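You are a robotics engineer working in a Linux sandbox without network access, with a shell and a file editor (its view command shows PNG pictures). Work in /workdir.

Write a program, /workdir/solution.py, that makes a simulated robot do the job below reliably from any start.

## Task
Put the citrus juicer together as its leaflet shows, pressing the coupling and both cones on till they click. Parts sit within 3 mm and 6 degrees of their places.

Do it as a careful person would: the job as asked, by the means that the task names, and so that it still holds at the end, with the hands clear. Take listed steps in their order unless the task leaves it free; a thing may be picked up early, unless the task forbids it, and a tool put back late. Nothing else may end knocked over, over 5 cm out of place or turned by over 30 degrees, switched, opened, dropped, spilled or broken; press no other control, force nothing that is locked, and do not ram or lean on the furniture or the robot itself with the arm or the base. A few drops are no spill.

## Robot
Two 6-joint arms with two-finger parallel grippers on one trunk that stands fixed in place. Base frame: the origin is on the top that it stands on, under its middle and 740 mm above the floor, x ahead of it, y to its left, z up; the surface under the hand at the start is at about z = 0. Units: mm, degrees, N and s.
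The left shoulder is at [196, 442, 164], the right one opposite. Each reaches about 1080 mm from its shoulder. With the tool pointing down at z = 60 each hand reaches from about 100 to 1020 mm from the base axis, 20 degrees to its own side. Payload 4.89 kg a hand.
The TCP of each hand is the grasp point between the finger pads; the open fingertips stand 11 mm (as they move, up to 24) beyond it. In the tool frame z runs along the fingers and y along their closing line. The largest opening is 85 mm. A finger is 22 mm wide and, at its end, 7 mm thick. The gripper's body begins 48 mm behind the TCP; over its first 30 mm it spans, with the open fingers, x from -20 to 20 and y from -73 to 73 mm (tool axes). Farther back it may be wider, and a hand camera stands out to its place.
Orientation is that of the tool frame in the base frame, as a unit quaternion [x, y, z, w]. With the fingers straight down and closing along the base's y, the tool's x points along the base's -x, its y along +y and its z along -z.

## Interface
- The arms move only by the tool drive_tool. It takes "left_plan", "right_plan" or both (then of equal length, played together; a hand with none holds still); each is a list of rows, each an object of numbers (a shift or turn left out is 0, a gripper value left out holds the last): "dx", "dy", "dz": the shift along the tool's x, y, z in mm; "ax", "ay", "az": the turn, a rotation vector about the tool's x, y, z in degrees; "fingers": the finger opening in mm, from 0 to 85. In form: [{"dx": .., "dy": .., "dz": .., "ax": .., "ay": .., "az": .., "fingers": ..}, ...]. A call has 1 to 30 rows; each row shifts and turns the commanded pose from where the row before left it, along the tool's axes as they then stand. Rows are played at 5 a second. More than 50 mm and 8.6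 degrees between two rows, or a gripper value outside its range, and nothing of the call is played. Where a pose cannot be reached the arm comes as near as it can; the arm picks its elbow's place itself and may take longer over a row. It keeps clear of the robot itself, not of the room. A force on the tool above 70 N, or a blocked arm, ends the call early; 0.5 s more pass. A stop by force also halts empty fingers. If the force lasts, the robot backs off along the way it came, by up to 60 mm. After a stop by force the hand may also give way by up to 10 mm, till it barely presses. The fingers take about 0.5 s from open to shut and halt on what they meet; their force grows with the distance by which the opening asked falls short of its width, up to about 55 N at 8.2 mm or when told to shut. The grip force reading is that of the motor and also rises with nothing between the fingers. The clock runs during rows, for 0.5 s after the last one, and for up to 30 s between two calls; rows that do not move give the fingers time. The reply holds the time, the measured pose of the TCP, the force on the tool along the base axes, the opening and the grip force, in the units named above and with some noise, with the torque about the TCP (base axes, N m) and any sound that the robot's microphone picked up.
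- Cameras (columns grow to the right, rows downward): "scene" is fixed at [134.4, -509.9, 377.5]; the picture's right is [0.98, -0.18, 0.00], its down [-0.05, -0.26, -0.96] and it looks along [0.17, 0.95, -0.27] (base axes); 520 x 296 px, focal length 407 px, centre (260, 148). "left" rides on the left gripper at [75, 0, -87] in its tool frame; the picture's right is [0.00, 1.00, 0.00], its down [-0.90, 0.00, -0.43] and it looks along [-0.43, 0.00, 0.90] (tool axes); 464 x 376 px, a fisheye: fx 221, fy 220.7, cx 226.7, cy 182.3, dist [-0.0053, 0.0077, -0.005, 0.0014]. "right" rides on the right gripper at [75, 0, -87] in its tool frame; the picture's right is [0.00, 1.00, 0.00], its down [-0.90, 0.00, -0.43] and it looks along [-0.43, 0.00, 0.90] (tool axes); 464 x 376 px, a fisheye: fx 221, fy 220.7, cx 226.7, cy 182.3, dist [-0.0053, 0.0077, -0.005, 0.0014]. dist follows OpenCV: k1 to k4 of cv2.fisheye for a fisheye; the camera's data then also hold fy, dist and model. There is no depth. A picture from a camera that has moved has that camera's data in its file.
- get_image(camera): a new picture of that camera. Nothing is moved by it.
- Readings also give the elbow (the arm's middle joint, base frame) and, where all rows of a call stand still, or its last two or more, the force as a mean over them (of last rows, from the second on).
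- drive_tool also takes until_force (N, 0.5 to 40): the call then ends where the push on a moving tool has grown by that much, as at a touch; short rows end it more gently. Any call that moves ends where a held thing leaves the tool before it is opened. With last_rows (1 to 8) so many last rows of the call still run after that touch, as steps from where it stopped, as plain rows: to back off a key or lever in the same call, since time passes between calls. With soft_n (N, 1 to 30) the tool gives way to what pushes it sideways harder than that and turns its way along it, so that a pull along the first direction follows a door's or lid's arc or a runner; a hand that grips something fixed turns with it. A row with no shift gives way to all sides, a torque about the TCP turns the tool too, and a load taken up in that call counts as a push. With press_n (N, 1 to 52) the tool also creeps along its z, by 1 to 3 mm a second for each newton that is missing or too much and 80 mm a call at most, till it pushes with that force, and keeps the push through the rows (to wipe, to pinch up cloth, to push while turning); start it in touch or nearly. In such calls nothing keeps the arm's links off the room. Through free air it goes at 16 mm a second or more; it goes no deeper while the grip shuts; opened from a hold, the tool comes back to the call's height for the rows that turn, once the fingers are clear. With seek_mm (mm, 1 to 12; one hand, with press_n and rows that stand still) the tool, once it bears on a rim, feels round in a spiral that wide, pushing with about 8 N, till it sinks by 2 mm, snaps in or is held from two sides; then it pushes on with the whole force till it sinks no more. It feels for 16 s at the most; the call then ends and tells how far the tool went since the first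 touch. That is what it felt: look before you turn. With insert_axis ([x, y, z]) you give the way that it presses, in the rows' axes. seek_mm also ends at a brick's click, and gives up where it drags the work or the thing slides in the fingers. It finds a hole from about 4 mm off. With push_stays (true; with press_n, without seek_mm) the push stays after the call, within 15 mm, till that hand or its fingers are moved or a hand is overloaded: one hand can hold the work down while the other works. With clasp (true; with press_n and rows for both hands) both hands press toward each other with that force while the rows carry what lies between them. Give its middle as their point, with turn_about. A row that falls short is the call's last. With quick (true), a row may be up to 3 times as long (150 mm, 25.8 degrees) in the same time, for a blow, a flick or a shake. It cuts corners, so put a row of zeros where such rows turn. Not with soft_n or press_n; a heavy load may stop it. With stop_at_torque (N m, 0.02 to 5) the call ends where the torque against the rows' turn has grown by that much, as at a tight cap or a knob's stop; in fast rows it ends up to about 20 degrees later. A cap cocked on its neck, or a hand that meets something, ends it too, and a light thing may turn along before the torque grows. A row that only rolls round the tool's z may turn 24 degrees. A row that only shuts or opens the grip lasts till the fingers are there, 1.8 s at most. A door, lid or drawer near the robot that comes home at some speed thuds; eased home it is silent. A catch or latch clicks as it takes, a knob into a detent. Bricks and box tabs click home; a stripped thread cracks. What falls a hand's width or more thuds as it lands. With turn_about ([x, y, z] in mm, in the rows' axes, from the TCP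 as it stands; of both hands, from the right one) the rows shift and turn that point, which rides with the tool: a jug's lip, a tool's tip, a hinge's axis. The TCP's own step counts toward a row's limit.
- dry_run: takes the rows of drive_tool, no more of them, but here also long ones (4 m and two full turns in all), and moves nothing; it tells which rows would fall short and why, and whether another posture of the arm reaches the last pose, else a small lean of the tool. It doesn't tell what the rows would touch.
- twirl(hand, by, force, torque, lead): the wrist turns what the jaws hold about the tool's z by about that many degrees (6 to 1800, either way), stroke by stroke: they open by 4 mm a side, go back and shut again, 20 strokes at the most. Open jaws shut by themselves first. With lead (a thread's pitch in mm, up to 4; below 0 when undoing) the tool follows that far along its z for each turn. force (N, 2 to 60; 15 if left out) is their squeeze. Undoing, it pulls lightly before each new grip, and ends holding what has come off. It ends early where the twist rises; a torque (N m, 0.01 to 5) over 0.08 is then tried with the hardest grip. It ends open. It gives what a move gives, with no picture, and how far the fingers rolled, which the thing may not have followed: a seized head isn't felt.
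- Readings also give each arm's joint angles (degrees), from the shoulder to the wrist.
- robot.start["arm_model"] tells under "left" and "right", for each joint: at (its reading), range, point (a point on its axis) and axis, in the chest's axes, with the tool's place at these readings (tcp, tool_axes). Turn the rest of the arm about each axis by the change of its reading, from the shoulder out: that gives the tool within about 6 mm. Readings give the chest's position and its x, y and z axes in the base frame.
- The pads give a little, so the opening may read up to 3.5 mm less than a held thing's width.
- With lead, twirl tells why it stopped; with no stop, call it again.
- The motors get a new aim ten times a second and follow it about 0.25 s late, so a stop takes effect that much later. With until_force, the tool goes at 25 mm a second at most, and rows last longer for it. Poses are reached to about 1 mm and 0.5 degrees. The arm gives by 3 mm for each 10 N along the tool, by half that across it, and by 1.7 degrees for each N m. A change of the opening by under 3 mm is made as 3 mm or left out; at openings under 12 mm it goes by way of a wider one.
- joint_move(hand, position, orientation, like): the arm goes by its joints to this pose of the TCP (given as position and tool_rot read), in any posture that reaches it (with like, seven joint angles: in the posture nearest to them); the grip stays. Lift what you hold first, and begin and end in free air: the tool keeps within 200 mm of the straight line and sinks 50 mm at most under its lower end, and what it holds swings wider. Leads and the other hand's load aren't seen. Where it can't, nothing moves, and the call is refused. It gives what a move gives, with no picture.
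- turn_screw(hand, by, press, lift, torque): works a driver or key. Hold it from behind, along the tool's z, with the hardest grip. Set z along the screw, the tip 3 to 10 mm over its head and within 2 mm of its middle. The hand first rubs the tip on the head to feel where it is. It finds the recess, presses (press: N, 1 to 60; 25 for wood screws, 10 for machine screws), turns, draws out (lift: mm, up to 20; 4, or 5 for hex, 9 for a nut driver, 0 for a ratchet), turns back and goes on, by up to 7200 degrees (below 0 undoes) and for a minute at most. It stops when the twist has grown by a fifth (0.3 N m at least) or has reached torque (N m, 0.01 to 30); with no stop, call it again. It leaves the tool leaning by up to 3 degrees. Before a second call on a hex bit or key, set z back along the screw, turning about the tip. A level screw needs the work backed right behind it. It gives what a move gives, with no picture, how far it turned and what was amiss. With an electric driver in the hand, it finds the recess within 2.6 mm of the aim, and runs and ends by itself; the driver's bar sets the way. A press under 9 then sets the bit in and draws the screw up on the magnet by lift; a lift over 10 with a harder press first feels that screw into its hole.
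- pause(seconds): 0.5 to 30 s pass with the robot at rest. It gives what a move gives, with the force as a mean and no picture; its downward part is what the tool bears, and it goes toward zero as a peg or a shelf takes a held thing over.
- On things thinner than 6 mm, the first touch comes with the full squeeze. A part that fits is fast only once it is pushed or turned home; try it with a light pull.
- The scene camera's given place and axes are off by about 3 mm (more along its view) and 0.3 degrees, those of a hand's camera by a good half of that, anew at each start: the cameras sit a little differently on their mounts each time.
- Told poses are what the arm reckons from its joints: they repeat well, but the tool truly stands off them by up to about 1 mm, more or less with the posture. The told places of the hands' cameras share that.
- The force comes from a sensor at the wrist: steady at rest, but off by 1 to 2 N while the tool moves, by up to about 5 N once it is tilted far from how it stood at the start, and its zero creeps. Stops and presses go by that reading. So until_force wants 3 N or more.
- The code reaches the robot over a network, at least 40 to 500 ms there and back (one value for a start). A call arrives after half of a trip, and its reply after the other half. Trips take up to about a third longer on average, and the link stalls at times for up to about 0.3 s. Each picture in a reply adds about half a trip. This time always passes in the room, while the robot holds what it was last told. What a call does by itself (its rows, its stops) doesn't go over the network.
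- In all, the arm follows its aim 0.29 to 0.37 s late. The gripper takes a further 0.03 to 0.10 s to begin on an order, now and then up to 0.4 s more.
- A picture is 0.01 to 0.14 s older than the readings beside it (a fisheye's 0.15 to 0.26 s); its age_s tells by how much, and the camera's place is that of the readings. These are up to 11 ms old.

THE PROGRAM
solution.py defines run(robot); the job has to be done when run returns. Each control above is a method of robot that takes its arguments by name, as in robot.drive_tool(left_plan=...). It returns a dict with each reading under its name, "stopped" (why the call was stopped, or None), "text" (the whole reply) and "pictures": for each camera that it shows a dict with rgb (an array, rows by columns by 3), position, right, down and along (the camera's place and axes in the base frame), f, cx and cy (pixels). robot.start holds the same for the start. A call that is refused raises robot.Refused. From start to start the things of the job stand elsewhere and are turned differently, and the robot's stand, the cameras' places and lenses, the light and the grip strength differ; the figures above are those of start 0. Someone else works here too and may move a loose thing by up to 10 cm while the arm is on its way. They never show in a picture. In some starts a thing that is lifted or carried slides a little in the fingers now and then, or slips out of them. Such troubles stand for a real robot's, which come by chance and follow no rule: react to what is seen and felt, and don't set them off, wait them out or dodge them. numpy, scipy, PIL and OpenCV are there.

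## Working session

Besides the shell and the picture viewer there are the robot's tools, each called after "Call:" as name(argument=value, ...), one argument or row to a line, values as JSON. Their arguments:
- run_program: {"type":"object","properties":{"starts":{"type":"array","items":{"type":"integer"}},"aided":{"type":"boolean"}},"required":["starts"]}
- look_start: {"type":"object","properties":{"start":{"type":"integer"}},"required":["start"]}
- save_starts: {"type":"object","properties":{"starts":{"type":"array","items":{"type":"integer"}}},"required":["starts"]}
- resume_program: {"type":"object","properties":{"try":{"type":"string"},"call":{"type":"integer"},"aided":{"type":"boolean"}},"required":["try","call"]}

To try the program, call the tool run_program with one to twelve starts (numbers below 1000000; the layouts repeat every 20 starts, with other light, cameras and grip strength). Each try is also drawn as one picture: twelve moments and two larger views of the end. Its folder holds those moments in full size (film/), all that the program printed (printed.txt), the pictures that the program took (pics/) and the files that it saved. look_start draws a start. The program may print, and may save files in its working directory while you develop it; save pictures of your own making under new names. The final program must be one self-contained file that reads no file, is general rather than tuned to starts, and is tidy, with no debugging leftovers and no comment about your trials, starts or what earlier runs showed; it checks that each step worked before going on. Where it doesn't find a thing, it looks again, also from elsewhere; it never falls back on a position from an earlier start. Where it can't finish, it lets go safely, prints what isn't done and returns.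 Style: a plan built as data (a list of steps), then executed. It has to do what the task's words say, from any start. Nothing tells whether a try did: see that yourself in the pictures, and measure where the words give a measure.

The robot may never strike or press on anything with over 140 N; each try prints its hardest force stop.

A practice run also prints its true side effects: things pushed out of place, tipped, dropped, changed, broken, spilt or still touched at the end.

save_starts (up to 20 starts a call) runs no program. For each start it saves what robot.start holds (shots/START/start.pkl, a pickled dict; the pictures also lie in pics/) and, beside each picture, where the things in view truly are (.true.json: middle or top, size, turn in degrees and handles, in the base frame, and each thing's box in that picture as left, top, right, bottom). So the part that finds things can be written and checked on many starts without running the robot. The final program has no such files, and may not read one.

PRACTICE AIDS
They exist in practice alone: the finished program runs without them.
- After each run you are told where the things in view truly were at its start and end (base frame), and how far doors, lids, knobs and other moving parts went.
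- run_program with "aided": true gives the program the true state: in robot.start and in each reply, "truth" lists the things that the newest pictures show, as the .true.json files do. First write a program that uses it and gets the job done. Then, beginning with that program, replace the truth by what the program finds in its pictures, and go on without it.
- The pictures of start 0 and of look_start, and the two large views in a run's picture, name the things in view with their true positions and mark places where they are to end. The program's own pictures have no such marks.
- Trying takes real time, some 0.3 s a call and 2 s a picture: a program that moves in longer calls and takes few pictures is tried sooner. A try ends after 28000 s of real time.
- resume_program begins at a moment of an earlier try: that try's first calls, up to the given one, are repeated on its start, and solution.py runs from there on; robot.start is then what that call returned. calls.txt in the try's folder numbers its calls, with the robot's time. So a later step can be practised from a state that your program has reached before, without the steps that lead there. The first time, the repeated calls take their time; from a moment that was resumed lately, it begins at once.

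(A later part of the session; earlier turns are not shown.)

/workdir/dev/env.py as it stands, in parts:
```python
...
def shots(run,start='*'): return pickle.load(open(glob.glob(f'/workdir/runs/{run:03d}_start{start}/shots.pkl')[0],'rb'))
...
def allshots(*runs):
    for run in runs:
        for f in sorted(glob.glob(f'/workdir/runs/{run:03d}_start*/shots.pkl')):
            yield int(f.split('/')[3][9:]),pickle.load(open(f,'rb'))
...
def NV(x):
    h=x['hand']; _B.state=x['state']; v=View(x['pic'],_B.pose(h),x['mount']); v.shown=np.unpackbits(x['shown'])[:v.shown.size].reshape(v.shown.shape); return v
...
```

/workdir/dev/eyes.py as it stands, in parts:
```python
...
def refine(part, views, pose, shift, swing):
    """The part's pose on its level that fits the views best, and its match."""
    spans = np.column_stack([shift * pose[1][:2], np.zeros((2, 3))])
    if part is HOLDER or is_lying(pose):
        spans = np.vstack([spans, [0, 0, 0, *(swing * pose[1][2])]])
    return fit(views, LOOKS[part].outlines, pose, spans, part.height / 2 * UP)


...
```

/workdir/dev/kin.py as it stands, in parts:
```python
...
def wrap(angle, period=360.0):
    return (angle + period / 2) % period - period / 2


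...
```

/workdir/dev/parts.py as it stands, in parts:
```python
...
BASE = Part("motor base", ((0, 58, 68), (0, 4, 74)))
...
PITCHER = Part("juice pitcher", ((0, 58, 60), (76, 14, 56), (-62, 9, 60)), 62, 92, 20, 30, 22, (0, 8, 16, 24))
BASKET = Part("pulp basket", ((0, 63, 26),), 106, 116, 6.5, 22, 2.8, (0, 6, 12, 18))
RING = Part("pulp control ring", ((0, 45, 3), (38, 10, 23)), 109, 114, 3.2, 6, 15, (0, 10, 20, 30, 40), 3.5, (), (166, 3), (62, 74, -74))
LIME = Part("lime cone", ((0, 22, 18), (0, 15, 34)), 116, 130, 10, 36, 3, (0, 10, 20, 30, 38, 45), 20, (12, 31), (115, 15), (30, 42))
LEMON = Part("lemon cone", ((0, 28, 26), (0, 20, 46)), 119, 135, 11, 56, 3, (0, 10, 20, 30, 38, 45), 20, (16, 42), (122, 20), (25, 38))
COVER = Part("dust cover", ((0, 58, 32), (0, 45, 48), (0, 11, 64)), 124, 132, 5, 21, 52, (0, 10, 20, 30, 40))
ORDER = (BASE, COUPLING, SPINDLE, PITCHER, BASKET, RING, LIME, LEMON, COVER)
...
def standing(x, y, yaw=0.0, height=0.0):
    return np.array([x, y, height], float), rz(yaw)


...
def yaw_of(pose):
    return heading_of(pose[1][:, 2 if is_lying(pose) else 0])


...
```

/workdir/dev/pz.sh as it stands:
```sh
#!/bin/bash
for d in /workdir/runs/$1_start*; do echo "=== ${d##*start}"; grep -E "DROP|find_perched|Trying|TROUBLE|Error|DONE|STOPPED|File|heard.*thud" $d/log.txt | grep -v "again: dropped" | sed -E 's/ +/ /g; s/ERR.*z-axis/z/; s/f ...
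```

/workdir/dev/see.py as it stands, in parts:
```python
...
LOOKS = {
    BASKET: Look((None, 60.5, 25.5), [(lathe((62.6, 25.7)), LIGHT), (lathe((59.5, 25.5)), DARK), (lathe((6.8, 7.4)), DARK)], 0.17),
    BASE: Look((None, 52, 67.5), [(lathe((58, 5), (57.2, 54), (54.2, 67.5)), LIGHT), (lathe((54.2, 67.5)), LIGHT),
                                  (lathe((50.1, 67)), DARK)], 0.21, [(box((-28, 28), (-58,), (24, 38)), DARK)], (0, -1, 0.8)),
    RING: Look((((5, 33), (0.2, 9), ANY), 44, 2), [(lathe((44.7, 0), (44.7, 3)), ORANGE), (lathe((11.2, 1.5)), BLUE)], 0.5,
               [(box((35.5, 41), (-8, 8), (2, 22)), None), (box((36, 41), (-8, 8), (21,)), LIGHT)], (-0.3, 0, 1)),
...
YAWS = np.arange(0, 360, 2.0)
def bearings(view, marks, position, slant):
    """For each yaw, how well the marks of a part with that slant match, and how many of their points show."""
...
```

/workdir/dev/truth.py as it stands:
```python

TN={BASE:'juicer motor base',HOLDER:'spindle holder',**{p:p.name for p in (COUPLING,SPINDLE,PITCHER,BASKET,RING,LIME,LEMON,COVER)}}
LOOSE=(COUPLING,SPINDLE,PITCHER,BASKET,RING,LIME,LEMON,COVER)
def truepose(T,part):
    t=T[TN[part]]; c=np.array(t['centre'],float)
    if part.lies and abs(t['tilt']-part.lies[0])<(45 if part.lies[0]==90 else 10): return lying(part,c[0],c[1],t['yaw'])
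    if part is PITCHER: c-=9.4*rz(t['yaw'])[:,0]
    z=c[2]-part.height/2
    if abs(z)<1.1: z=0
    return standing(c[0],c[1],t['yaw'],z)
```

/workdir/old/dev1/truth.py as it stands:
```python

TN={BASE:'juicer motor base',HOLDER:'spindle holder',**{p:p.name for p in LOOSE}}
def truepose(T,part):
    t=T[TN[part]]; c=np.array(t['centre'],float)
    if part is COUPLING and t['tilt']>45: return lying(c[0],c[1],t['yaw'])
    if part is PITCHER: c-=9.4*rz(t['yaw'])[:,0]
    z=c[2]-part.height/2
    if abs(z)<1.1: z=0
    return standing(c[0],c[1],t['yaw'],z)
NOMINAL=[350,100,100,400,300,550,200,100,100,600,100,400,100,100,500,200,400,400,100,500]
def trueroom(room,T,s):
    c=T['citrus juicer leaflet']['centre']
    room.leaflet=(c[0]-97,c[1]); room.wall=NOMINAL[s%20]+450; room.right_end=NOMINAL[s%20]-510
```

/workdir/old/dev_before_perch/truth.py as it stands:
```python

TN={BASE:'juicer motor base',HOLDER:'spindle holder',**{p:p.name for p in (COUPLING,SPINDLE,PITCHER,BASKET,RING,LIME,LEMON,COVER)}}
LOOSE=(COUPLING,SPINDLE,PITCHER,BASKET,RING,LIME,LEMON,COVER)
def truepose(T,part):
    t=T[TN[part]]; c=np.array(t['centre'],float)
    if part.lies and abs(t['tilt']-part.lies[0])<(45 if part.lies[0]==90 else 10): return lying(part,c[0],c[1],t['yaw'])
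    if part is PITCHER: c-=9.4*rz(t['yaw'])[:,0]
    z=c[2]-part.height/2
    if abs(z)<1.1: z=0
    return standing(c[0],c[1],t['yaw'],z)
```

```bash
cd /workdir && dev/pz.sh 031 22
```

```text
=== 209
 0 DROPS ['lime', 'cover', 'coupling', 'ring']
 97 DROPPED coupling [ 37. -16. 41.]
 126 FP coupling True [0.12] 0.75 at [390.2 551.3 72.5] yaw -67 lying z [ 0.38 -0.92 -0.03] TRUE [390.0, 551.0, 73.0] 90
! the coupling didn't go in.
! the pitcher sits askew.
 644 DROPPED ring [-3. 2. 44.]
 666 FP ring True [0.85] 0.86 at [352.8 535.3 120.5] yaw 42 z [0. 0. 1.] TRUE [353.0, 535.0, 121.0] 0
 732 DROPPED lime [-3. -9. 48.]
 759 FP lime True [0.06] 0.77 at [324.7 514. 126.7] yaw -92 lying z [-0.03 -0.87 -0.49] TRUE [325.0, 514.0, 127.0] 117
! the left arm didn't get through.
 798 FP lime True [0.06] 0.78 at [324.3 513.8 126.2] yaw -92 lying z [-0.03 -0.88 -0.48] TRUE [325.0, 514.0, 127.0] 117
! the right arm didn't get through.
 848 FP lime True [0.11] 0.78 at [324.1 514.4 126.8] yaw -90 lying z [-0. -0.9 -0.44] TRUE [325.0, 515.0, 127.0] 115
! the right arm didn't get through.
 898 FP lime True [0.05] 0.8 at [325.3 514.9 127.4] yaw -89 lying z [ 0.02 -0.9 -0.43] TRUE [326.0, 515.0, 127.0] 115
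! the left arm didn't get through.
 932 FP lime True [0.05] 0.76 at [329. 514.8 128.4] yaw -92 lying z [-0.03 -0.9 -0.43] TRUE [330.0, 515.0, 127.0] 115
! the left arm didn't get through.
 966 FP lime True [0.06] 0.74 at [328.4 515.1 127.6] yaw -94 lying z [-0.07 -0.91 -0.41] TRUE [329.0, 515.0, 127.0] 115
! the left arm didn't get through.
 998 FP lime True [0.09] 0.77 at [326.1 515. 126.6] yaw -90 lying z [ 0.01 -0.88 -0.47] TRUE [327.0, 515.0, 127.0] 115
! the right arm didn't get through.
DONE
=== 210
 0 DROPS ['ring', 'basket', 'coupling', 'cover']
 120 DROPPED coupling [ -5. -27. 47.]
 148 FP coupling True [0.13] 0.75 at [398.2 98.9 77.2] yaw -154 z [0.01 0. 1. ] TRUE [398.0, 99.0, 77.0] 0
 254 STOPPED stopped in row 4 (right hand): the held thing left the tool; the commanded pose is now the measured one
! the right arm didn't get through.
 337 STOPPED stopped in row 3 (left hand): the held thing left the tool; the commanded pose is now the measured one
! the left arm didn't get through.
 458 DROPPED basket [10. 17. 61.]
 485 FP basket False [0.03] 0.12 at [405.2 135.7 180.9] yaw 0 z [-0. -0. 1.] TRUE [457.0, 226.0, 13.0] 0
 584 DROPPED ring [-9. -5. 52.]
 610 FP ring True [0.79] 0.82 at [392.5 122.8 120.5] yaw 78 z [0. 0. 1.] TRUE [393.0, 123.0, 121.0] 0
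 630 STOPPED stopped in row 3 (right hand): the held thing left the tool; the commanded pose is now the measured one
! the right arm didn't get through.
 655 FP ring True [0.12] 0.81 at [393.9 133.5 141.8] yaw 74 z [0.01 0.09 1. ] TRUE [393.0, 133.0, 140.0] 5
! the lime has moved.
 814 STOPPED stopped in row 4 (right hand): the held thing left the tool; the commanded pose is now the measured one
 850 STOPPED stopped in row 6 (left hand): the held thing left the tool; the commanded pose is now the measured one
! the left arm didn't get through.
 868 heard thud
 880 FP lemon False [0.21] 0.4 at [363.8 115.5 194.2] yaw 24 z [ 0. -0.01 1. ] TRUE [260.0, -74.0, 20.0] 124
1105 DROPPED cover [-3. 1. 55.]
1131 FP cover True [0.4] 0.81 at [391.7 125.2 161.7] yaw -162 z [0.15 0.05 0.99] TRUE [391.0, 126.0, 162.0] 11
DONE
=== 211
 0 DROPS ['pitcher', 'ring', 'lemon']
 410 DROPPED pitcher [ -2. -35. 87.]
 440 FP pitcher False [0.01] 0.1 at [205. 285.3 180.6] yaw 163 z [ 0.01 -0. 1. ] TRUE [169.0, 294.0, 112.0] 62
! the pitcher isn't to be seen.
 547 FP pitcher False [0.03] 0.12 at [205. 285.3 180.6] yaw 163 z [ 0.01 -0. 1. ] TRUE [169.0, 294.0, 112.0] 62
! the pitcher isn't to be seen.
 647 FP pitcher False [0.05] 0.11 at [205. 285.3 180.6] yaw 163 z [ 0.01 -0. 1. ] TRUE [169.0, 294.0, 112.0] 62
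! the pitcher isn't to be seen.
 750 FP pitcher False [0.01] 0.1 at [205. 285.3 180.6] yaw 163 z [ 0.01 -0. 1. ] TRUE [169.0, 294.0, 112.0] 62
! the pitcher isn't to be seen.
 857 FP pitcher False [0.05] 0.1 at [205. 285.3 180.6] yaw 163 z [ 0.01 -0. 1. ] TRUE [169.0, 294.0, 112.0] 62
! the pitcher isn't to be seen.
 967 FP pitcher False [0.03] 0.1 at [205. 285.3 180.6] yaw 163 z [ 0.01 -0. 1. ] TRUE [169.0, 294.0, 112.0] 62
! the pitcher isn't to be seen.
1082 FP pitcher False [0.0] 0.11 at [205. 285.3 180.6] yaw 163 z [ 0.01 -0. 1. ] TRUE [169.0, 294.0, 112.0] 62
! the pitcher isn't to be seen.
1182 FP pitcher False [0.02] 0.1 at [205. 285.3 180.6] yaw 163 z [ 0.01 -0. 1. ] TRUE [169.0, 294.0, 112.0] 62
! the pitcher isn't to be seen.
1297 FP pitcher False [0.05] 0.11 at [205. 285.3 180.6] yaw 163 z [ 0.01 -0. 1. ] TRUE [169.0, 294.0, 112.0] 62
! the pitcher isn't to be seen.
1396 FP pitcher False [0.02] 0.11 at [205. 285.3 180.6] yaw 163 z [ 0.01 -0. 1. ] TRUE [169.0, 294.0, 112.0] 62
! the pitcher isn't to be seen.
TROUBLE all tries have failed
=== 212
 0 DROPS ['lemon', 'ring', 'basket', 'cover']
 246 DROPPED basket [24. 15. 65.]
 265 FP basket True [0.02] 0.63 at [376.8 72.1 139.4] yaw -154 z [0.12 0.06 0.99] TRUE [378.0, 72.0, 138.0] 8
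 356 DROPPED ring [-25. 19. 42.]
 373 FP ring True [0.05] 0.84 at [318.7 68.7 143.9] yaw -56 z [ 0.04 -0.02 1. ] TRUE [319.0, 69.0, 143.0] 3
 497 DROPPED lemon [-12. -13. 60.]
 515 FP lemon True [0.56] 0.77 at [327.9 34.7 148.9] yaw 51 z [-0.41 -0.51 0.76] TRUE [329.0, 35.0, 149.0] 39
! the right arm didn't get through.
 555 FP lemon True [0.58] 0.83 at [345.7 49.3 150.6] yaw 141 z [ 0.14 -0.11 0.98] TRUE [348.0, 48.0, 148.0] 17
 640 STOPPED stopped in row 3 (right hand): the held thing left the tool; the commanded pose is now the measured one
! the right arm didn't get through.
 676 DROPPED cover [ 3. 12. 64.]
 702 FP cover True [0.42] 0.81 at [344.3 58. 161.8] yaw 88 z [-0.01 -0.21 0.98] TRUE [345.0, 58.0, 162.0] 11
DONE
=== 213
 0 DROPS ['lemon', 'basket', 'cover', 'ring']
 311 DROPPED basket [ 7. 14. 45.]
 336 FP basket True [0.01] 0.56 at [421.5 117.1 141.2] yaw -129 z [0.08 0.1 0.99] TRUE [421.0, 117.0, 141.0] 8
 427 DROPPED ring [-27. 10. 66.]
 456 FP ring True [0.02] 0.77 at [382.3 114.3 143.9] yaw 82 z [ 0.05 -0.01 1. ] TRUE [382.0, 114.0, 143.0] 3
 614 DROPPED lemon [-37. 5. 79.]
 640 FP lemon True [0.16] 0.72 at [380.3 103.2 144.2] yaw -6 lying z [ 0.94 -0.11 0.31] TRUE [381.0, 103.0, 146.0] 70
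! the lemon has moved.
 858 DROPPED cover [-17. -11. 83.]
 882 FP cover True [-0.01] 0.76 at [400.4 82.8 163.3] yaw 74 z [-0.01 -0.03 1. ] TRUE [400.0, 82.0, 164.0] 0
! the cover didn't go in.
DONE
=== 214
 0 DROPS ['basket', 'ring', 'cover']
 245 DROPPED basket [ 1. 20. 41.]
 270 FP basket True [-0.0] 0.5 at [412.9 506.4 141.2] yaw -102 z [0.02 0.12 0.99] TRUE [413.0, 507.0, 140.0] 8
 342 STOPPED stopped in row 4 (left hand): the held thing left the tool; the commanded pose is now the measured one
! the left arm didn't get through.
 405 DROPPED ring [ 10. -18. 39.]
 426 FP ring True [0.08] 0.83 at [419.1 471. 140.5] yaw 48 z [ 0.06 -0.03 1. ] TRUE [419.0, 471.0, 140.0] 5
 627 DROPPED cover [ 7. 15. 71.]
 649 FP cover True [0.45] 0.78 at [415.5 492.5 162.6] yaw 61 z [-0.15 -0.27 0.95] TRUE [415.0, 491.0, 163.0] 13
! the cover didn't go in.
DONE
=== 215
 0 DROPS ['pitcher', 'lemon', 'ring']
 93 heard thud
 93 STOPPED stopped in row 15 (left hand): the held thing left the tool; the commanded pose is now the measured one
! the left arm didn't get through.
 314 DROPPED pitcher [-14. -7. 111.]
 344 FP pitcher True [0.21] 0.14 at [355.4 189.7 92. ] yaw -80 z [0. 0. 1.] TRUE [357.0, 180.0, 92.0] 0
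 516 DROPPED ring [22. 27. 42.]
 539 FP ring True [0.0] 0.86 at [375.1 213.5 143.6] yaw -94 z [-0.03 -0.04 1. ] TRUE [375.0, 213.0, 143.0] 3
 706 DROPPED lemon [ 7. -19. 75.]
 729 FP lemon False [0.05] 0.54 at [360.4 170.1 215.9] yaw 0 z [ 0. -0. 1.] TRUE [393.0, 173.0, 142.0] 84
! the lemon isn't to be seen.
 828 FP lemon True [0.03] 0.7 at [393.8 172.1 140.6] yaw -29 lying z [ 0.87 -0.48 0.1 ] TRUE [393.0, 173.0, 142.0] 84
DONE
=== 218
 0 DROPS ['ring', 'cover', 'coupling', 'lime']
 90 DROPPED coupling [-27. -18. 56.]
 111 FP coupling False [0.26] 0.63 at [134.6 132.4 133.3] yaw 162 z [ 0. -0. 1.] TRUE [131.0, 134.0, 77.0] 0
! the coupling isn't to be seen.
 217 FP coupling True [0.22] 0.67 at [131.9 133.4 78.5] yaw 20 z [-0.03 -0.01 1. ] TRUE [131.0, 134.0, 77.0] 0
 241 FP coupling False [0.21] 0.64 at [131.9 133.4 78.5] yaw 43 z [-0.03 -0.01 1. ] TRUE [131.0, 134.0, 77.0] 0
! the coupling isn't to be seen.
! the ring has moved.
 606 DROPPED ring [-9. 2. 61.]
 630 FP ring True [0.78] 0.85 at [162.4 151.7 120.5] yaw -30 z [0. 0. 1.] TRUE [162.0, 152.0, 121.0] 0
 708 DROPPED lime [-2. -7. 34.]
 731 FP lime True [0.05] 0.76 at [157.2 117. 128.7] yaw -93 lying z [-0.05 -0.9 -0.42] TRUE [157.0, 118.0, 127.0] 115
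! the right arm didn't get through.
 768 FP lime True [0.0] 0.75 at [157.6 117.5 128.3] yaw -94 lying z [-0.06 -0.91 -0.42] TRUE [158.0, 118.0, 127.0] 115
! the left arm didn't get through.
 823 FP lime True [0.03] 0.78 at [158.3 117.9 128.4] yaw -93 lying z [-0.06 -0.9 -0.42] TRUE [158.0, 119.0, 127.0] 115
! the left arm didn't get through.
 866 FP lime True [0.07] 0.79 at [158. 117.5 128.3] yaw -91 lying z [-0.01 -0.9 -0.43] TRUE [158.0, 118.0, 127.0] 116
! the right arm didn't get through.
 922 FP lime True [0.04] 0.73 at [158.1 117.9 127.9] yaw -91 lying z [-0.02 -0.9 -0.44] TRUE [158.0, 118.0, 127.0] 116
! the right arm didn't get through.
 964 FP lime True [0.04] 0.76 at [158.4 117.8 128.4] yaw -90 lying z [-0. -0.89 -0.45] TRUE [158.0, 119.0, 127.0] 116
DONE
```

```bash
cd /workdir && cat > dev/ends.py <<'EOF'
exec(open('/workdir/dev/env.py').read())
for run in map(int,sys.argv[1:]):
  for s,S in allshots(run):
    L=open(f'/workdir/runs/{run:03d}_start{s}/log.txt').read()
    if 'DONE' not in L: continue
    T=S[-1]['truth']; P={p:truepose(T,p) for p in ORDER}; b=P[BASE]
    d=lambda p,q:math.dist(P[p][0][:2],P[q][0][:2])
    print(run,'%4d'%s,'to base:',*['%s %.1f'%(p.name.split()[-2 if p in(LIME,LEMON) else -1][:4],d(p,BASE)) for p in (PITCHER,BASKET,RING,LEMON,COVER)],'| parent: b %.1f r %.1f c %.1f'%(d(BASKET,PITCHER),d(RING,BASKET),d(COVER,BASKET)),
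      '| yaw p-b %d r-p %d r-b %d'%(wrap(yaw_of(P[PITCHER])-yaw_of(b)),wrap(yaw_of(P[RING])-yaw_of(P[PITCHER])),wrap(yaw_of(P[RING])-yaw_of(b))),'tilts',[T[TN[p]]['tilt'] for p in ORDER[1:]])
EOF
python3 dev/ends.py 25 26 27 28 29 30 31; ls start0 start0/pics; cat start0/pics/000_scene.json | head -c 1500
```

```text
25    0 to base: pitc 0.6 bask 1.0 ring 0.0 lemo 0.0 cove 1.0 | parent: b 0.4 r 1.0 c 0.0 | yaw p-b 1 r-p -1 r-b 0 tilts [0, 0, 0, 0, 0, 0, 0, 0]
25    3 to base: pitc 0.6 bask 1.0 ring 0.0 lemo 1.0 cove 1.0 | parent: b 1.5 r 1.0 c 0.0 | yaw p-b 0 r-p 1 r-b 1 tilts [0, 0, 0, 0, 0, 0, 0, 0]
25    4 to base: pitc 0.8 bask 1.0 ring 1.4 lemo 1.0 cove 0.0 | parent: b 0.6 r 1.0 c 1.0 | yaw p-b 0 r-p -1 r-b -1 tilts [0, 0, 0, 0, 0, 0, 0, 0]
25    5 to base: pitc 0.8 bask 1.0 ring 1.0 lemo 0.0 cove 2.0 | parent: b 0.6 r 0.0 c 1.0 | yaw p-b 2 r-p 38 r-b 40 tilts [0, 0, 0, 0, 0, 0, 0, 0]
25    6 to base: pitc 0.9 bask 1.4 ring 1.0 lemo 0.0 cove 1.4 | parent: b 0.6 r 1.0 c 0.0 | yaw p-b -1 r-p 1 r-b 0 tilts [0, 0, 0, 0, 0, 0, 0, 0]
26   10 to base: pitc 1.1 bask 1.0 ring 1.4 lemo 0.0 cove 1.4 | parent: b 1.4 r 1.0 c 2.2 | yaw p-b -5 r-p 0 r-b -5 tilts [0, 0, 0, 0, 0, 0, 0, 0]
26   11 to base: pitc 1.4 bask 1.0 ring 2.2 lemo 1.0 cove 2.0 | parent: b 0.4 r 1.4 c 1.0 | yaw p-b 1 r-p 0 r-b 1 tilts [0, 1, 0, 0, 0, 1, 1, 0]
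26   12 to base: pitc 0.7 bask 0.0 ring 0.0 lemo 0.0 cove 1.4 | parent: b 0.7 r 0.0 c 1.4 | yaw p-b 0 r-p 1 r-b 1 tilts [0, 0, 0, 0, 0, 0, 0, 0]
26   14 to base: pitc 0.8 bask 0.0 ring 1.0 lemo 1.0 cove 1.4 | parent: b 0.8 r 1.0 c 1.4 | yaw p-b 1 r-p 0 r-b 1 tilts [0, 0, 0, 0, 0, 0, 0, 0]
26    7 to base: pitc 0.9 bask 1.0 ring 0.0 lemo 0.0 cove 1.4 | parent: b 1.9 r 1.0 c 1.0 | yaw p-b 1 r-p 1 r-b 2 tilts [0, 0, 0, 0, 0, 0, 0, 0]
26    8 to base: pitc 0.4 bask 1.0 ring 0.0 lemo 0.0 cove 0.0 | parent: b 0.7 r 1.0 c 1.0 | yaw p-b -1 r-p 1 r-b 0 tilts [0, 0, 0, 0, 0, 0, 0, 0]
27   15 to base: pitc 241.0 bask 236.8 ring 254.9 lemo 279.1 cove 361.6 | parent: b 468.9 r 254.1 c 594.0 | yaw p-b -169 r-p -71 r-b 120 tilts [91, 90, 0, 0, 0, 0, 124, 0]
27   16 to base: pitc 174.3 bask 204.7 ring 316.9 lemo 222.0 cove 370.3 | parent: b 373.9 r 172.6 c 575.0 | yaw p-b -74 r-p -145 r-b 141 tilts [91, 90, 0, 0, 166, 115, 121, 0]
27   17 to base: pitc 248.5 bask 163.2 ring 297.9 lemo 202.3 cove 402.4 | parent: b 407.7 r 179.7 c 498.5 | yaw p-b -43 r-p 69 r-b 26 tilts [91, 90, 0, 0, 166, 0, 123, 0]
27   18 to base: pitc 166.6 bask 327.5 ring 305.2 lemo 108.9 cove 311.4 | parent: b 220.7 r 222.1 c 450.1 | yaw p-b 20 r-p -43 r-b -23 tilts [91, 90, 0, 0, 166, 0, 0, 0]
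28   15 to base: pitc 1.5 bask 1.0 ring 1.4 lemo 1.0 cove 1.4 | parent: b 0.8 r 1.0 c 1.0 | yaw p-b -2 r-p 0 r-b -2 tilts [0, 0, 0, 0, 0, 0, 0, 0]
28   18 to base: pitc 1.2 bask 1.4 ring 1.4 lemo 1.0 cove 2.2 | parent: b 1.5 r 0.0 c 1.0 | yaw p-b -1 r-p 0 r-b -1 tilts [0, 1, 0, 0, 0, 0, 0, 0]
29  101 to base: pitc 1.1 bask 1.4 ring 2.2 lemo 1.0 cove 2.2 | parent: b 1.2 r 1.0 c 1.0 | yaw p-b -1 r-p -2 r-b -3 tilts [0, 0, 0, 0, 0, 0, 0, 0]
29  102 to base: pitc 1.4 bask 1.0 ring 2.0 lemo 0.0 cove 0.0 | parent: b 0.8 r 1.0 c 1.0 | yaw p-b 1 r-p 0 r-b 1 tilts [0, 1, 0, 0, 0, 0, 0, 0]
29  105 to base: pitc 1.0 bask 1.4 ring 1.4 lemo 0.0 cove 1.4 | parent: b 1.3 r 0.0 c 0.0 | yaw p-b -1 r-p 0 r-b -1 tilts [0, 0, 0, 0, 0, 0, 0, 0]
29  117 to base: pitc 1.0 bask 0.0 ring 1.0 lemo 1.0 cove 1.4 | parent: b 1.0 r 1.0 c 1.4 | yaw p-b 71 r-p 0 r-b 71 tilts [0, 0, 0, 0, 0, 0, 0, 0]
29   13 to base: pitc 1.2 bask 1.4 ring 1.4 lemo 0.0 cove 2.0 | parent: b 0.8 r 0.0 c 1.4 | yaw p-b 1 r-p -1 r-b 0 tilts [0, 0, 0, 0, 0, 0, 0, 0]
29   16 to base: pitc 2.0 bask 1.4 ring 2.8 lemo 1.4 cove 2.8 | parent: b 0.6 r 1.4 c 1.4 | yaw p-b 4 r-p -4 r-b 0 tilts [0, 1, 0, 0, 0, 1, 1, 0]
29   19 to base: pitc 0.3 bask 1.0 ring 0.0 lemo 1.0 cove 0.0 | parent: b 0.7 r 1.0 c 1.0 | yaw p-b 1 r-p 0 r-b 1 tilts [1, 0, 0, 0, 0, 0, 0, 0]
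29    9 to base: pitc 0.6 bask 1.0 ring 1.0 lemo 1.0 cove 1.0 | parent: b 0.8 r 0.0 c 0.0 | yaw p-b -1 r-p 0 r-b -1 tilts [0, 1, 0, 0, 0, 1, 1, 0]
30  206 to base: pitc 1.6 bask 2.0 ring 2.0 lemo 1.0 cove 2.2 | parent: b 2.0 r 0.0 c 1.0 | yaw p-b -1 r-p -2 r-b -3 tilts [0, 2, 0, 0, 0, 0, 0, 0]
31  209 to base: pitc 0.7 bask 1.0 ring 2.0 lemo 1.0 cove 1.0 | parent: b 1.1 r 1.0 c 0.0 | yaw p-b 5 r-p 4 r-b 9 tilts [0, 1, 0, 0, 0, 1, 1, 0]
31  210 to base: pitc 1.5 bask 2.0 ring 2.2 lemo 1.0 cove 2.0 | parent: b 0.8 r 1.0 c 0.0 | yaw p-b 12 r-p -13 r-b -1 tilts [0, 1, 0, 0, 0, 0, 0, 0]
31  212 to base: pitc 1.4 bask 1.0 ring 1.0 lemo 1.0 cove 2.2 | parent: b 1.1 r 0.0 c 1.4 | yaw p-b -1 r-p -7 r-b -8 tilts [0, 1, 0, 0, 0, 1, 1, 0]
31  213 to base: pitc 1.3 bask 2.0 ring 3.0 lemo 2.0 cove 2.2 | parent: b 1.2 r 1.0 c 1.0 | yaw p-b 0 r-p -1 r-b -1 tilts [0, 1, 0, 0, 0, 1, 1, 0]
31  214 to base: pitc 0.3 bask 1.0 ring 1.0 lemo 0.0 cove 0.0 | parent: b 1.0 r 0.0 c 1.0 | yaw p-b -2 r-p 0 r-b -2 tilts [0, 0, 0, 0, 0, 0, 0, 0]
31  215 to base: pitc 0.7 bask 1.0 ring 1.4 lemo 0.0 cove 1.4 | parent: b 0.4 r 1.0 c 1.0 | yaw p-b -2 r-p -2 r-b -4 tilts [0, 1, 0, 0, 0, 0, 0, 0]
31  218 to base: pitc 1.4 bask 2.0 ring 3.0 lemo 2.0 cove 3.0 | parent: b 1.0 r 1.0 c 1.0 | yaw p-b -2 r-p 5 r-b 3 tilts [0, 1, 0, 0, 0, 1, 1, 0]
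start0:
pics

start0/pics:
000_left.json
000_left.png
000_right.json
000_right.png
000_scene.json
000_scene.png
{"position": [134.4, -509.9, 377.5], "right": [0.9843, -0.1767, 0.0], "down": [-0.0473, -0.2632, -0.9636], "along": [0.1703, 0.9484, -0.2674], "f": 406.6, "cx": 260.0, "cy": 148.0, "age_s": 0.019}
```

View /workdir/runs/031_start218/film.png

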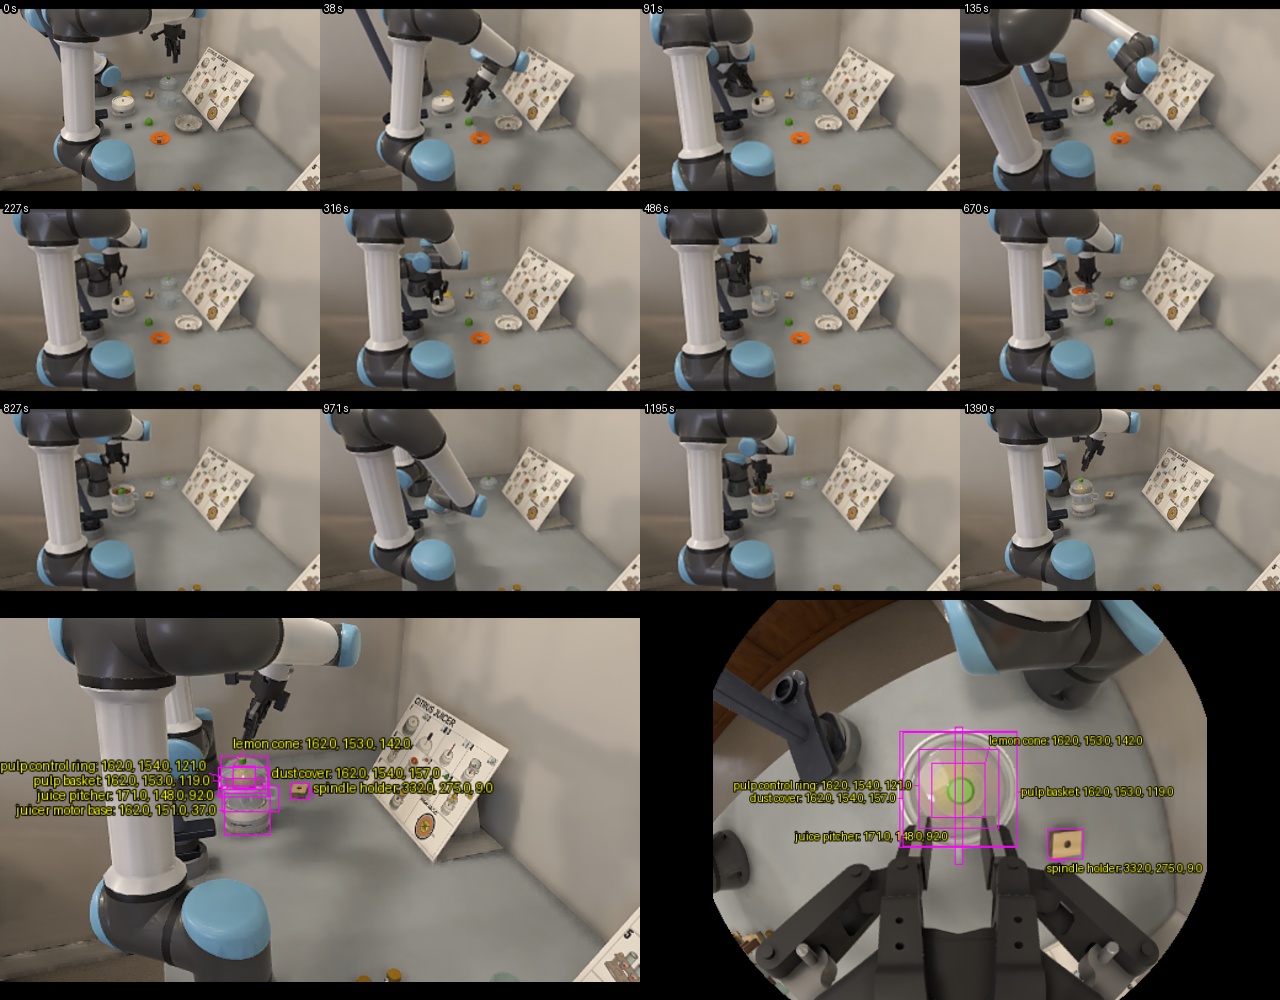

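```bash
cd /workdir && cat > dev/yaws.py <<'EOF'
exec(open('/workdir/dev/env.py').read())
run=int(sys.argv[1])
for s in sys.argv[2:]:
    S=shots(run,s); last=None; print('==',s)
    for x in S:
        T=x['truth']
        if PITCHER.name not in T or T[PITCHER.name]['centre'][2]<80: continue
        cur=(T[TN[BASE]]['centre'][:2],T[TN[BASE]]['yaw'],T[PITCHER.name]['yaw'],T[RING.name]['yaw'] if T[RING.name]['centre'][2]>100 else None)
        est=[round(yaw_of(x['where'][p.name])) for p in (BASE,PITCHER,RING)]
        if (cur,est)!=last: print(round(x['state']['time_s']),x['tag'][:60],cur,'est',est)
        last=cur,est
EOF
python3 dev/yaws.py 25 5; python3 dev/yaws.py 26 10;  python3 dev/yaws.py 29 16; python3 dev/yaws.py 31 209 210 212
```

```text
== 5
211 fit:pitcher insert:pitcher inspect ([371.0, 539.0], -5.0, -6.0, None) est [-6, -22, 138]
278 fit:pitcher check_seat:pitcher inspect ([371.0, 539.0], -5.0, -6.0, None) est [-6, -6, 138]
399 fit:ring pick:ring ([371.0, 539.0], -5.0, -6.0, None) est [-6, -6, 0]
445 fit:ring insert:ring inspect ([371.0, 539.0], -5.0, -6.0, -6.0) est [-6, -6, 0]
462 fit:ring check_seat:ring inspect ([371.0, 539.0], -5.0, -6.0, 1.0) est [-6, -6, -6]
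466 fit:ring pick:ring ([371.0, 539.0], -5.0, -6.0, 1.0) est [-6, -6, 0]
481 fit:ring insert:ring inspect ([371.0, 539.0], -5.0, -6.0, -6.0) est [-6, -6, 0]
510 fit:ring check_seat:ring inspect ([371.0, 539.0], -5.0, -6.0, -6.0) est [-6, -6, -6]
638 fit:lemon check_seat:lemon inspect ([371.0, 540.0], -5.0, -6.0, -6.0) est [-6, -6, -6]
790 fit:cover pick:cover ([371.0, 540.0], -5.0, -3.0, 35.0) est [-6, -6, -6]
== 10
193 fit:pitcher insert:pitcher inspect ([395.0, 120.0], 77.0, 72.0, None) est [76, 0, 104]
263 fit:pitcher check_seat:pitcher inspect ([395.0, 120.0], 77.0, 72.0, None) est [76, 76, 104]
268 fit:basket pick:basket ([395.0, 120.0], 77.0, 72.0, None) est [76, 72, 104]
377 fit:ring insert:ring inspect ([395.0, 120.0], 77.0, 72.0, 72.0) est [76, 72, 104]
394 fit:ring check_seat:ring inspect ([395.0, 120.0], 77.0, 72.0, 72.0) est [76, 72, 72]
== 16
240 fit:pitcher insert:pitcher inspect ([402.0, 395.0], 64.0, 63.0, None) est [64, -10, -82]
264 fit:pitcher check_seat:pitcher inspect ([402.0, 395.0], 64.0, 64.0, None) est [64, 64, -82]
314 fit:basket check_seat:basket inspect ([402.0, 395.0], 64.0, 68.0, None) est [64, 64, -82]
352 fit:ring insert:ring inspect ([402.0, 395.0], 64.0, 68.0, 64.0) est [64, 64, -82]
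376 fit:ring check_seat:ring inspect ([402.0, 395.0], 64.0, 68.0, 64.0) est [64, 64, 64]
== 209
500 fit:pitcher insert:pitcher inspect ([353.0, 536.0], 38.0, 26.0, None) est [38, -172, 8]
529 fit:pitcher check_seat:pitcher inspect ([353.0, 536.0], 38.0, 27.0, None) est [38, 38, 8]
533 fit:pitcher pick:pitcher ([353.0, 536.0], 38.0, 27.0, None) est [38, 26, 8]
548 fit:pitcher insert:pitcher inspect ([353.0, 536.0], 38.0, 38.0, None) est [38, 26, 8]
577 fit:pitcher check_seat:pitcher inspect ([353.0, 536.0], 38.0, 42.0, None) est [38, 38, 8]
581 fit:basket pick:basket ([353.0, 536.0], 38.0, 42.0, None) est [38, 42, 8]
656 fit:ring retrieve:ring search:ring find_perched:ring inspect ([353.0, 536.0], 38.0, 42.0, 42.0) est [38, 42, 42]
922 fit:lime retrieve:lime search:lime find_perched:lime inspect ([353.0, 536.0], 38.0, 43.0, 42.0) est [38, 42, 42]
1084 fit:lime retrieve:lime search:lime find_perched:lime inspect ([353.0, 536.0], 38.0, 43.0, 43.0) est [38, 42, 42]
1142 fit:lime retrieve:lime search:lime inspect ([356.0, 538.0], 34.0, 39.0, 43.0) est [38, 42, 42]
== 210
382 fit:pitcher insert:pitcher inspect ([395.0, 120.0], 77.0, 78.0, None) est [78, -16, 104]
425 fit:pitcher check_seat:pitcher inspect ([395.0, 120.0], 77.0, 78.0, None) est [78, 78, 104]
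472 fit:basket retrieve:basket search:basket find_perched:basket ([395.0, 120.0], 77.0, 90.0, None) est [78, 78, 104]
520 fit:basket insert:basket inspect ([394.0, 122.0], 80.0, 92.0, None) est [78, 78, 104]
596 fit:ring retrieve:ring search:ring find_perched:ring inspect ([394.0, 122.0], 80.0, 92.0, 79.0) est [78, 78, 78]
645 fit:ring retrieve:ring search:ring find_perched:ring inspect ([394.0, 122.0], 80.0, 92.0, 75.0) est [78, 78, 78]
664 fit:ring pick:ring ([394.0, 122.0], 80.0, 92.0, 75.0) est [78, 78, 74]
680 fit:ring insert:ring inspect ([394.0, 122.0], 80.0, 92.0, 78.0) est [78, 78, 74]
699 fit:ring check_seat:ring inspect ([394.0, 122.0], 80.0, 92.0, 78.0) est [78, 78, 78]
717 fit:lime pick:lime ([394.0, 122.0], 80.0, 92.0, 78.0) est [78, 78, 80]
868 fit:lemon retrieve:lemon search:lemon find_perched:lemon ins ([398.0, 128.0], 81.0, 93.0, 79.0) est [78, 78, 80]
1117 fit:cover retrieve:cover search:cover find_perched:cover ins ([398.0, 128.0], 81.0, 93.0, 80.0) est [78, 78, 80]
== 212
194 fit:pitcher insert:pitcher inspect ([344.0, 52.0], -55.0, -56.0, None) est [-56, 0, 80]
214 fit:pitcher check_seat:pitcher inspect ([344.0, 52.0], -55.0, -56.0, None) est [-56, -56, 80]
339 fit:ring pick:ring ([344.0, 52.0], -55.0, -56.0, None) est [-56, -56, 82]
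363 fit:ring retrieve:ring search:ring find_perched:ring inspect ([344.0, 52.0], -55.0, -56.0, -56.0) est [-56, -56, -56]
544 fit:lemon retrieve:lemon search:lemon find_perched:lemon ins ([343.0, 52.0], -56.0, -57.0, -63.0) est [-56, -56, -56]
743 fit:cover check_seat:cover inspect ([343.0, 52.0], -56.0, -57.0, -64.0) est [-56, -56, -56]
```

```bash
cd /workdir && python3 dev/lg.py 25 5 638 830 . | cut -c1-130 | awk 'NR<26 || NR%6==0' | head -60; python3 dev/lg.py 31 213 860 1015 f | cut -c1-140 | grep -v push | head -40
```

```text
===== 5
638 track lemon T 0.83 at [371. 540.4 142. ] yaw 0 ERR [0. -0.6 0. ] yaw -28 tilt 1
638 fit cover
638 pick cover
638 choose left seat lean 0 w 21
643 track cover T 0.75 at [392.9 898.3 32. ] yaw 0 ERR [-0.1 0.3 0. ] yaw -7
646 track cover T 0.75 at [393.3 897.9 32. ] yaw 0 ERR [0.3 -0.1 0. ] yaw -7
651 grip l 0 -> 21.4 [393.1 898.5 75.9] [0. -0.3 1.1]
654 insert cover
659 track basket T 0.46 at [372.8 541. 119. ] yaw 0 ERR [0.8 0. 0. ] yaw 92
669 . [372.8 541.6 206.8] [-0.3 -0.2 1.3] 21.4
669 push
670 . [372.8 541.6 206.8] [-0.8 -0.5 3.5] 21.4
671 . [372.8 541.6 206.8] [-1.7 -1.2 8.7] 21.4
672 . [372.9 541.6 206.8] [-2.2 -1.8 11.2] 21.4
673 . [372.9 541.6 206.8] [-0.4 -0.2 1.1] 21.4
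673 sink short 6.9
673 tap_about
675 . [371.9 541.4 206.9] [-0.1 -0.6 2.6] 21.4
678 . [372.5 540.9 207. ] [-0.6 -1. 2.9] 21.4
680 . [373.2 541.8 207. ] [-0.2 -0.7 2.2] 21.4
682 . [371.4 540.9 206.9] [0.2 -0.9 2.7] 21.4
684 . [373.2 540.4 206.8] [-0.4 -1. 2.8] 21.4
687 . [372.1 542.4 206.9] [-0.5 -0.4 2.4] 21.4
689 . [371.8 540. 206.9] [-0.3 -0.5 2.9] 21.4
700 . [370.7 539.8 206.9] [-0.1 -0.6 2.6] 21.4
714 . [373.6 540. 206.8] [-0.3 0.3 2.7] 21.4
727 . [373.2 542.8 206.9] [-0.2 -1.8 3. ] 21.4
741 . [369.7 541.7 206.9] [-0.4 -0.1 2.8] 21.4
754 . [372.1 538.4 207. ] [-0.2 0.2 1.8] 21.4
768 . [374.8 541.8 206.8] [-2.3 -1.1 3.3] 21.4
776 set_down cover
798 grip l 0 -> 21.4 [379.8 870.2 75.7] [-0.1 -0.4 1.8]
805 retrieve cover
815 track cover T 0.74 at [379.8 870.2 32. ] yaw 0 ERR [-0.2 0.2 0. ] yaw -3
===== 213
860 grip l 0 -> 0.0 [393.8 83.8 284.7] [0. -2. -0.3]
862 grip l 29 -> 28.8 [393.8 83.8 284.7] [0.1 -2.2 -0.5]
864 retrieve cover
864 search cover
882 find_perched cover T [-0.01] 0.76 at [400.4 82.8 163.3] yaw 74 ERR [0.4 0.8 -0.7] yaw -102 z-axis [-0.01 -0.03 1. ] TRUE [400.0, 82.0, 1
882 pick cover
882 choose left seat lean 2 w 21
885 grip l 35 -> 34.8 [378.4 115.8 284.1] [-0.7 -1.9 0.2]
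889 track cover T 0.73 at [401.2 82.8 163.3] yaw 74 ERR [1.2 0.8 -0.7] yaw -102
893 track cover T 0.74 at [401.2 83.1 163.3] yaw 74 ERR [1.2 1.1 -0.7] yaw -102
899 grip l 0 -> 21.6 [400.7 81.9 207.4] [0. -0.2 0.5]
902 insert cover
906 track basket T 0.5 at [412.6 100.4 119. ] yaw -129 ERR [0.6 -0.6 0. ] yaw -41
922 sink short 5.2
926 slide 0.1
926 tap_about
935 sink short 4.3
935 Trying again: the cover didn't go in.
937 put_back cover
939 grip l 0 -> 21.6 [412.4 100.7 275. ] [-0.3 -0.5 -1. ]
939 set_down cover
952 grip l 29 -> 29.5 [259.5 0.3 78.7] [0. 0. 0.1]
954 pick cover
954 choose right seat lean 0 w 21
956 grip r 35 -> 34.8 [480.9 -284.2 572.7] [0.1 0.6 -0.2]
967 track cover T 0.76 at [260.5 -1.2 32. ] yaw 0 ERR [0.5 -0.2 0. ] yaw -102
971 track cover T 0.75 at [260.3 -1.2 32. ] yaw 0 ERR [0.3 -0.2 0. ] yaw -102
978 grip r 0 -> 21.6 [260.3 -0.8 75.5] [-0.2 1. 0.2]
981 insert cover
985 track basket T 0.5 at [411.9 98.8 119. ] yaw -129 ERR [-0.1 -1.2 0. ] yaw -41
1001 sink short 0.6
1003 grip r 29 -> 29.5 [411.8 99.2 200.1] [0.3 0. 0.4]
1004 check_seat cover
1013 track cover T 0.7 at [411.7 99.4 156. ] yaw 0 ERR [-0.3 0.4 -1. ] yaw -102
1013 DONE
1013 cpu 40
```

```bash
cd /workdir && cat > /tmp/p4.py <<'EOF'
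exec(open('/workdir/dev/env.py').read())
def peak(score):
    b=score.argmax(); l,m,r=score[[b-1,b,(b+1)%len(score)]]; return YAWS[b]+(r-l)/max(2*m-l-r,1e-6)
for tag in ('check_seat:basket','check_seat:lemon','check_seat:cover'):
  print(tag); R=[]
  for run in (26,29,31):
    for s,S in allshots(run):
        X=[x for x in S if tag in x['tag']]
        if not X: continue
        x=X[-1]; v=NV(x); T=x['truth']; out=[]
        bp,bs=refine(BASKET,[v],standing(*truepose(T,BASE)[0][:2],0,BASKET.seat),8,0)
        for part in (PITCHER,RING)[:1+(tag!='check_seat:basket')]:
            t=truepose(T,part); pos=np.append(bp[0][:2],part.seat); rs=0
            if part is RING: q,rs=refine(RING,[v],(pos,np.eye(3)),8,0); pos=q[0]
            tot,cnt=bearings(v,LOOKS[part].marks,pos,np.eye(3)); sc=tot/(cnt+20); b=sc.argmax()
            out.append('%s s%.2f e%.0f/%.1f m%.2f n%d'%(part.name[-4:],rs,wrap(YAWS[b]-yaw_of(t)),wrap(peak(sc)-yaw_of(t)),sc[b]-sc[np.abs(wrap(YAWS-YAWS[b]))>14].max(),cnt[b]))
        print('  ',run,s,'b%.2f'%bs,*out)
EOF
python3 /tmp/p4.py
```

```text
check_seat:basket
   26 10 b0.45 cher s0.00 e-30/-30.2 m0.02 n70
   26 11 b0.49 cher s0.00 e-142/-141.9 m0.00 n69
   26 12 b0.53 cher s0.00 e120/120.2 m0.02 n69
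   26 13 b0.53 cher s0.00 e-80/-79.4 m0.01 n70
   26 14 b0.58 cher s0.00 e8/8.1 m0.01 n63
   26 7 b0.48 cher s0.00 e-155/-154.4 m0.01 n70
   26 8 b0.58 cher s0.00 e175/174.8 m0.03 n57
   26 9 b0.58 cher s0.00 e0/0.3 m0.06 n70
   29 101 b0.53 cher s0.00 e-47/-47.2 m0.02 n70
   29 102 b0.52 cher s0.00 e80/79.1 m0.00 n64
   29 105 b0.56 cher s0.00 e98/98.0 m0.02 n70
   29 117 b0.55 cher s0.00 e-136/-136.3 m0.01 n68
   29 13 b0.38 cher s0.00 e-47/-46.9 m0.04 n70
   29 16 b0.60 cher s0.00 e2/1.7 m0.03 n69
   29 19 b0.51 cher s0.00 e74/73.4 m0.02 n70
   29 9 b0.58 cher s0.00 e-2/-1.8 m0.03 n50
   31 209 b0.57 cher s0.00 e-40/-39.9 m0.04 n69
   31 210 b0.58 cher s0.00 e0/0.1 m0.02 n69
   31 212 b0.51 cher s0.00 e-168/-167.8 m0.03 n61
   31 213 b0.59 cher s0.00 e-33/-32.6 m0.00 n70
   31 214 b0.48 cher s0.00 e-55/-55.2 m0.01 n69
   31 215 b0.48 cher s0.00 e149/148.4 m0.02 n70
   31 218 b0.58 cher s0.00 e1/0.4 m0.03 n69
check_seat:lemon
   26 10 b0.49 cher s0.00 e-32/-32.8 m0.02 n70 ring s0.65 e0/0.3 m0.23 n36
   26 11 b0.53 cher s0.00 e-128/-128.3 m0.01 n69 ring s0.61 e0/-0.3 m0.25 n36
   26 12 b0.46 cher s0.00 e87/87.0 m0.01 n21 ring s0.69 e0/0.4 m0.17 n36
   26 14 b0.53 cher s0.00 e82/82.3 m0.02 n69 ring s0.66 e0/-0.2 m0.24 n36
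   26 7 b0.50 cher s0.00 e105/104.6 m0.02 n69 ring s0.61 e0/-0.2 m0.21 n36
   26 8 b0.49 cher s0.00 e165/164.7 m0.02 n69 ring s0.60 e0/0.3 m0.15 n36
   29 101 b0.59 cher s0.00 e-105/-105.5 m0.00 n60 ring s0.67 e1/0.5 m0.29 n36
   29 102 b0.45 cher s0.00 e36/35.8 m0.01 n69 ring s0.63 e0/-0.8 m0.17 n36
   29 105 b0.54 cher s0.00 e72/72.5 m0.04 n67 ring s0.62 e0/-0.9 m0.25 n28
   29 117 b0.48 cher s0.00 e2/1.3 m0.00 n68 ring s0.64 e2/1.3 m0.19 n35
   29 13 b0.38 cher s0.00 e-21/-20.9 m0.05 n66 ring s0.64 e0/-0.0 m0.21 n36
   29 16 b0.43 cher s0.00 e148/148.0 m0.01 n64 ring s0.56 e0/0.2 m0.21 n37
   29 19 b0.43 cher s0.00 e118/117.8 m0.00 n69 ring s0.62 e-2/-1.5 m0.05 n25
   29 9 b0.49 cher s0.00 e0/-0.1 m0.05 n68 ring s0.64 e0/0.1 m0.18 n35
   31 209 b0.59 cher s0.00 e35/35.5 m0.01 n68 ring s0.61 e1/0.3 m0.06 n36
   31 210 b0.37 cher s0.00 e111/111.7 m0.02 n23 ring s0.56 e-1/-0.2 m0.15 n35
   31 212 b0.41 cher s0.00 e31/30.7 m0.05 n24 ring s0.59 e-69/-69.2 m0.00 n36
   31 213 b0.52 cher s0.00 e-100/-99.7 m0.02 n68 ring s0.64 e1/0.2 m0.16 n36
   31 214 b0.46 cher s0.00 e31/31.1 m0.03 n57 ring s0.66 e0/0.9 m0.17 n36
   31 215 b0.51 cher s0.00 e77/77.5 m0.13 n69 ring s0.56 e-1/-0.9 m0.14 n36
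   31 218 b0.47 cher s0.00 e-1/-0.4 m0.00 n68 ring s0.68 e0/-0.8 m0.14 n35
check_seat:cover
   26 10 b0.29 cher s0.00 e-126/-125.5 m0.03 n66 ring s0.61 e0/-0.0 m0.16 n35
   26 11 b0.41 cher s0.00 e0/-0.3 m0.02 n65 ring s0.48 e0/0.2 m0.13 n35
   26 12 b0.29 cher s0.00 e-37/-37.9 m0.01 n49 ring s0.52 e0/0.1 m0.14 n36
   26 14 b0.43 cher s0.00 e136/136.1 m0.00 n68 ring s0.55 e0/0.8 m0.17 n36
   26 7 b0.42 cher s0.00 e1/0.9 m0.03 n68 ring s0.59 e2/1.6 m0.18 n36
   26 8 b0.33 cher s0.00 e1/1.1 m0.01 n67 ring s0.53 e104/103.6 m0.02 n35
   29 101 b0.38 cher s0.00 e81/81.3 m0.01 n43 ring s0.57 e1/0.9 m0.04 n21
   29 102 b0.38 cher s0.00 e0/-0.1 m0.02 n67 ring s0.44 e0/-0.8 m0.08 n35
   29 105 b0.40 cher s0.00 e0/0.1 m0.06 n68 ring s0.64 e0/-0.8 m0.17 n36
   29 117 b0.50 cher s0.00 e2/1.1 m0.00 n68 ring s0.60 e0/0.0 m0.14 n35
   29 13 b0.39 cher s0.00 e-1/-1.0 m0.01 n68 ring s0.62 e0/0.1 m0.13 n35
   29 16 b0.45 cher s0.00 e-170/-170.0 m0.04 n68 ring s0.55 e0/0.2 m0.13 n35
   29 19 b0.40 cher s0.00 e0/-0.9 m0.06 n59 ring s0.52 e-2/-1.4 m0.01 n35
   29 9 b0.39 cher s0.00 e58/57.9 m0.01 n68 ring s0.51 e164/164.5 m0.06 n35
   31 209 b0.43 cher s0.00 e-1/-1.2 m0.01 n68 ring s0.41 e-1/-0.1 m0.14 n35
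   31 210 b0.44 cher s0.00 e173/172.3 m0.01 n67 ring s0.55 e0/0.5 m0.15 n36
   31 212 b0.37 cher s0.00 e127/127.0 m0.05 n68 ring s0.47 e0/0.2 m0.09 n36
   31 213 b0.31 cher s0.00 e92/91.6 m0.01 n68 ring s0.45 e-1/-0.2 m0.18 n35
   31 214 b0.33 cher s0.00 e-71/-70.8 m0.06 n69 ring s0.47 e1/1.2 m0.16 n35
   31 215 b0.38 cher s0.00 e1/1.1 m0.05 n67 ring s0.39 e-127/-127.4 m0.01 n31
   31 218 b0.37 cher s0.00 e-21/-20.7 m0.03 n61 ring s0.54 e0/-0.9 m0.12 n36
```

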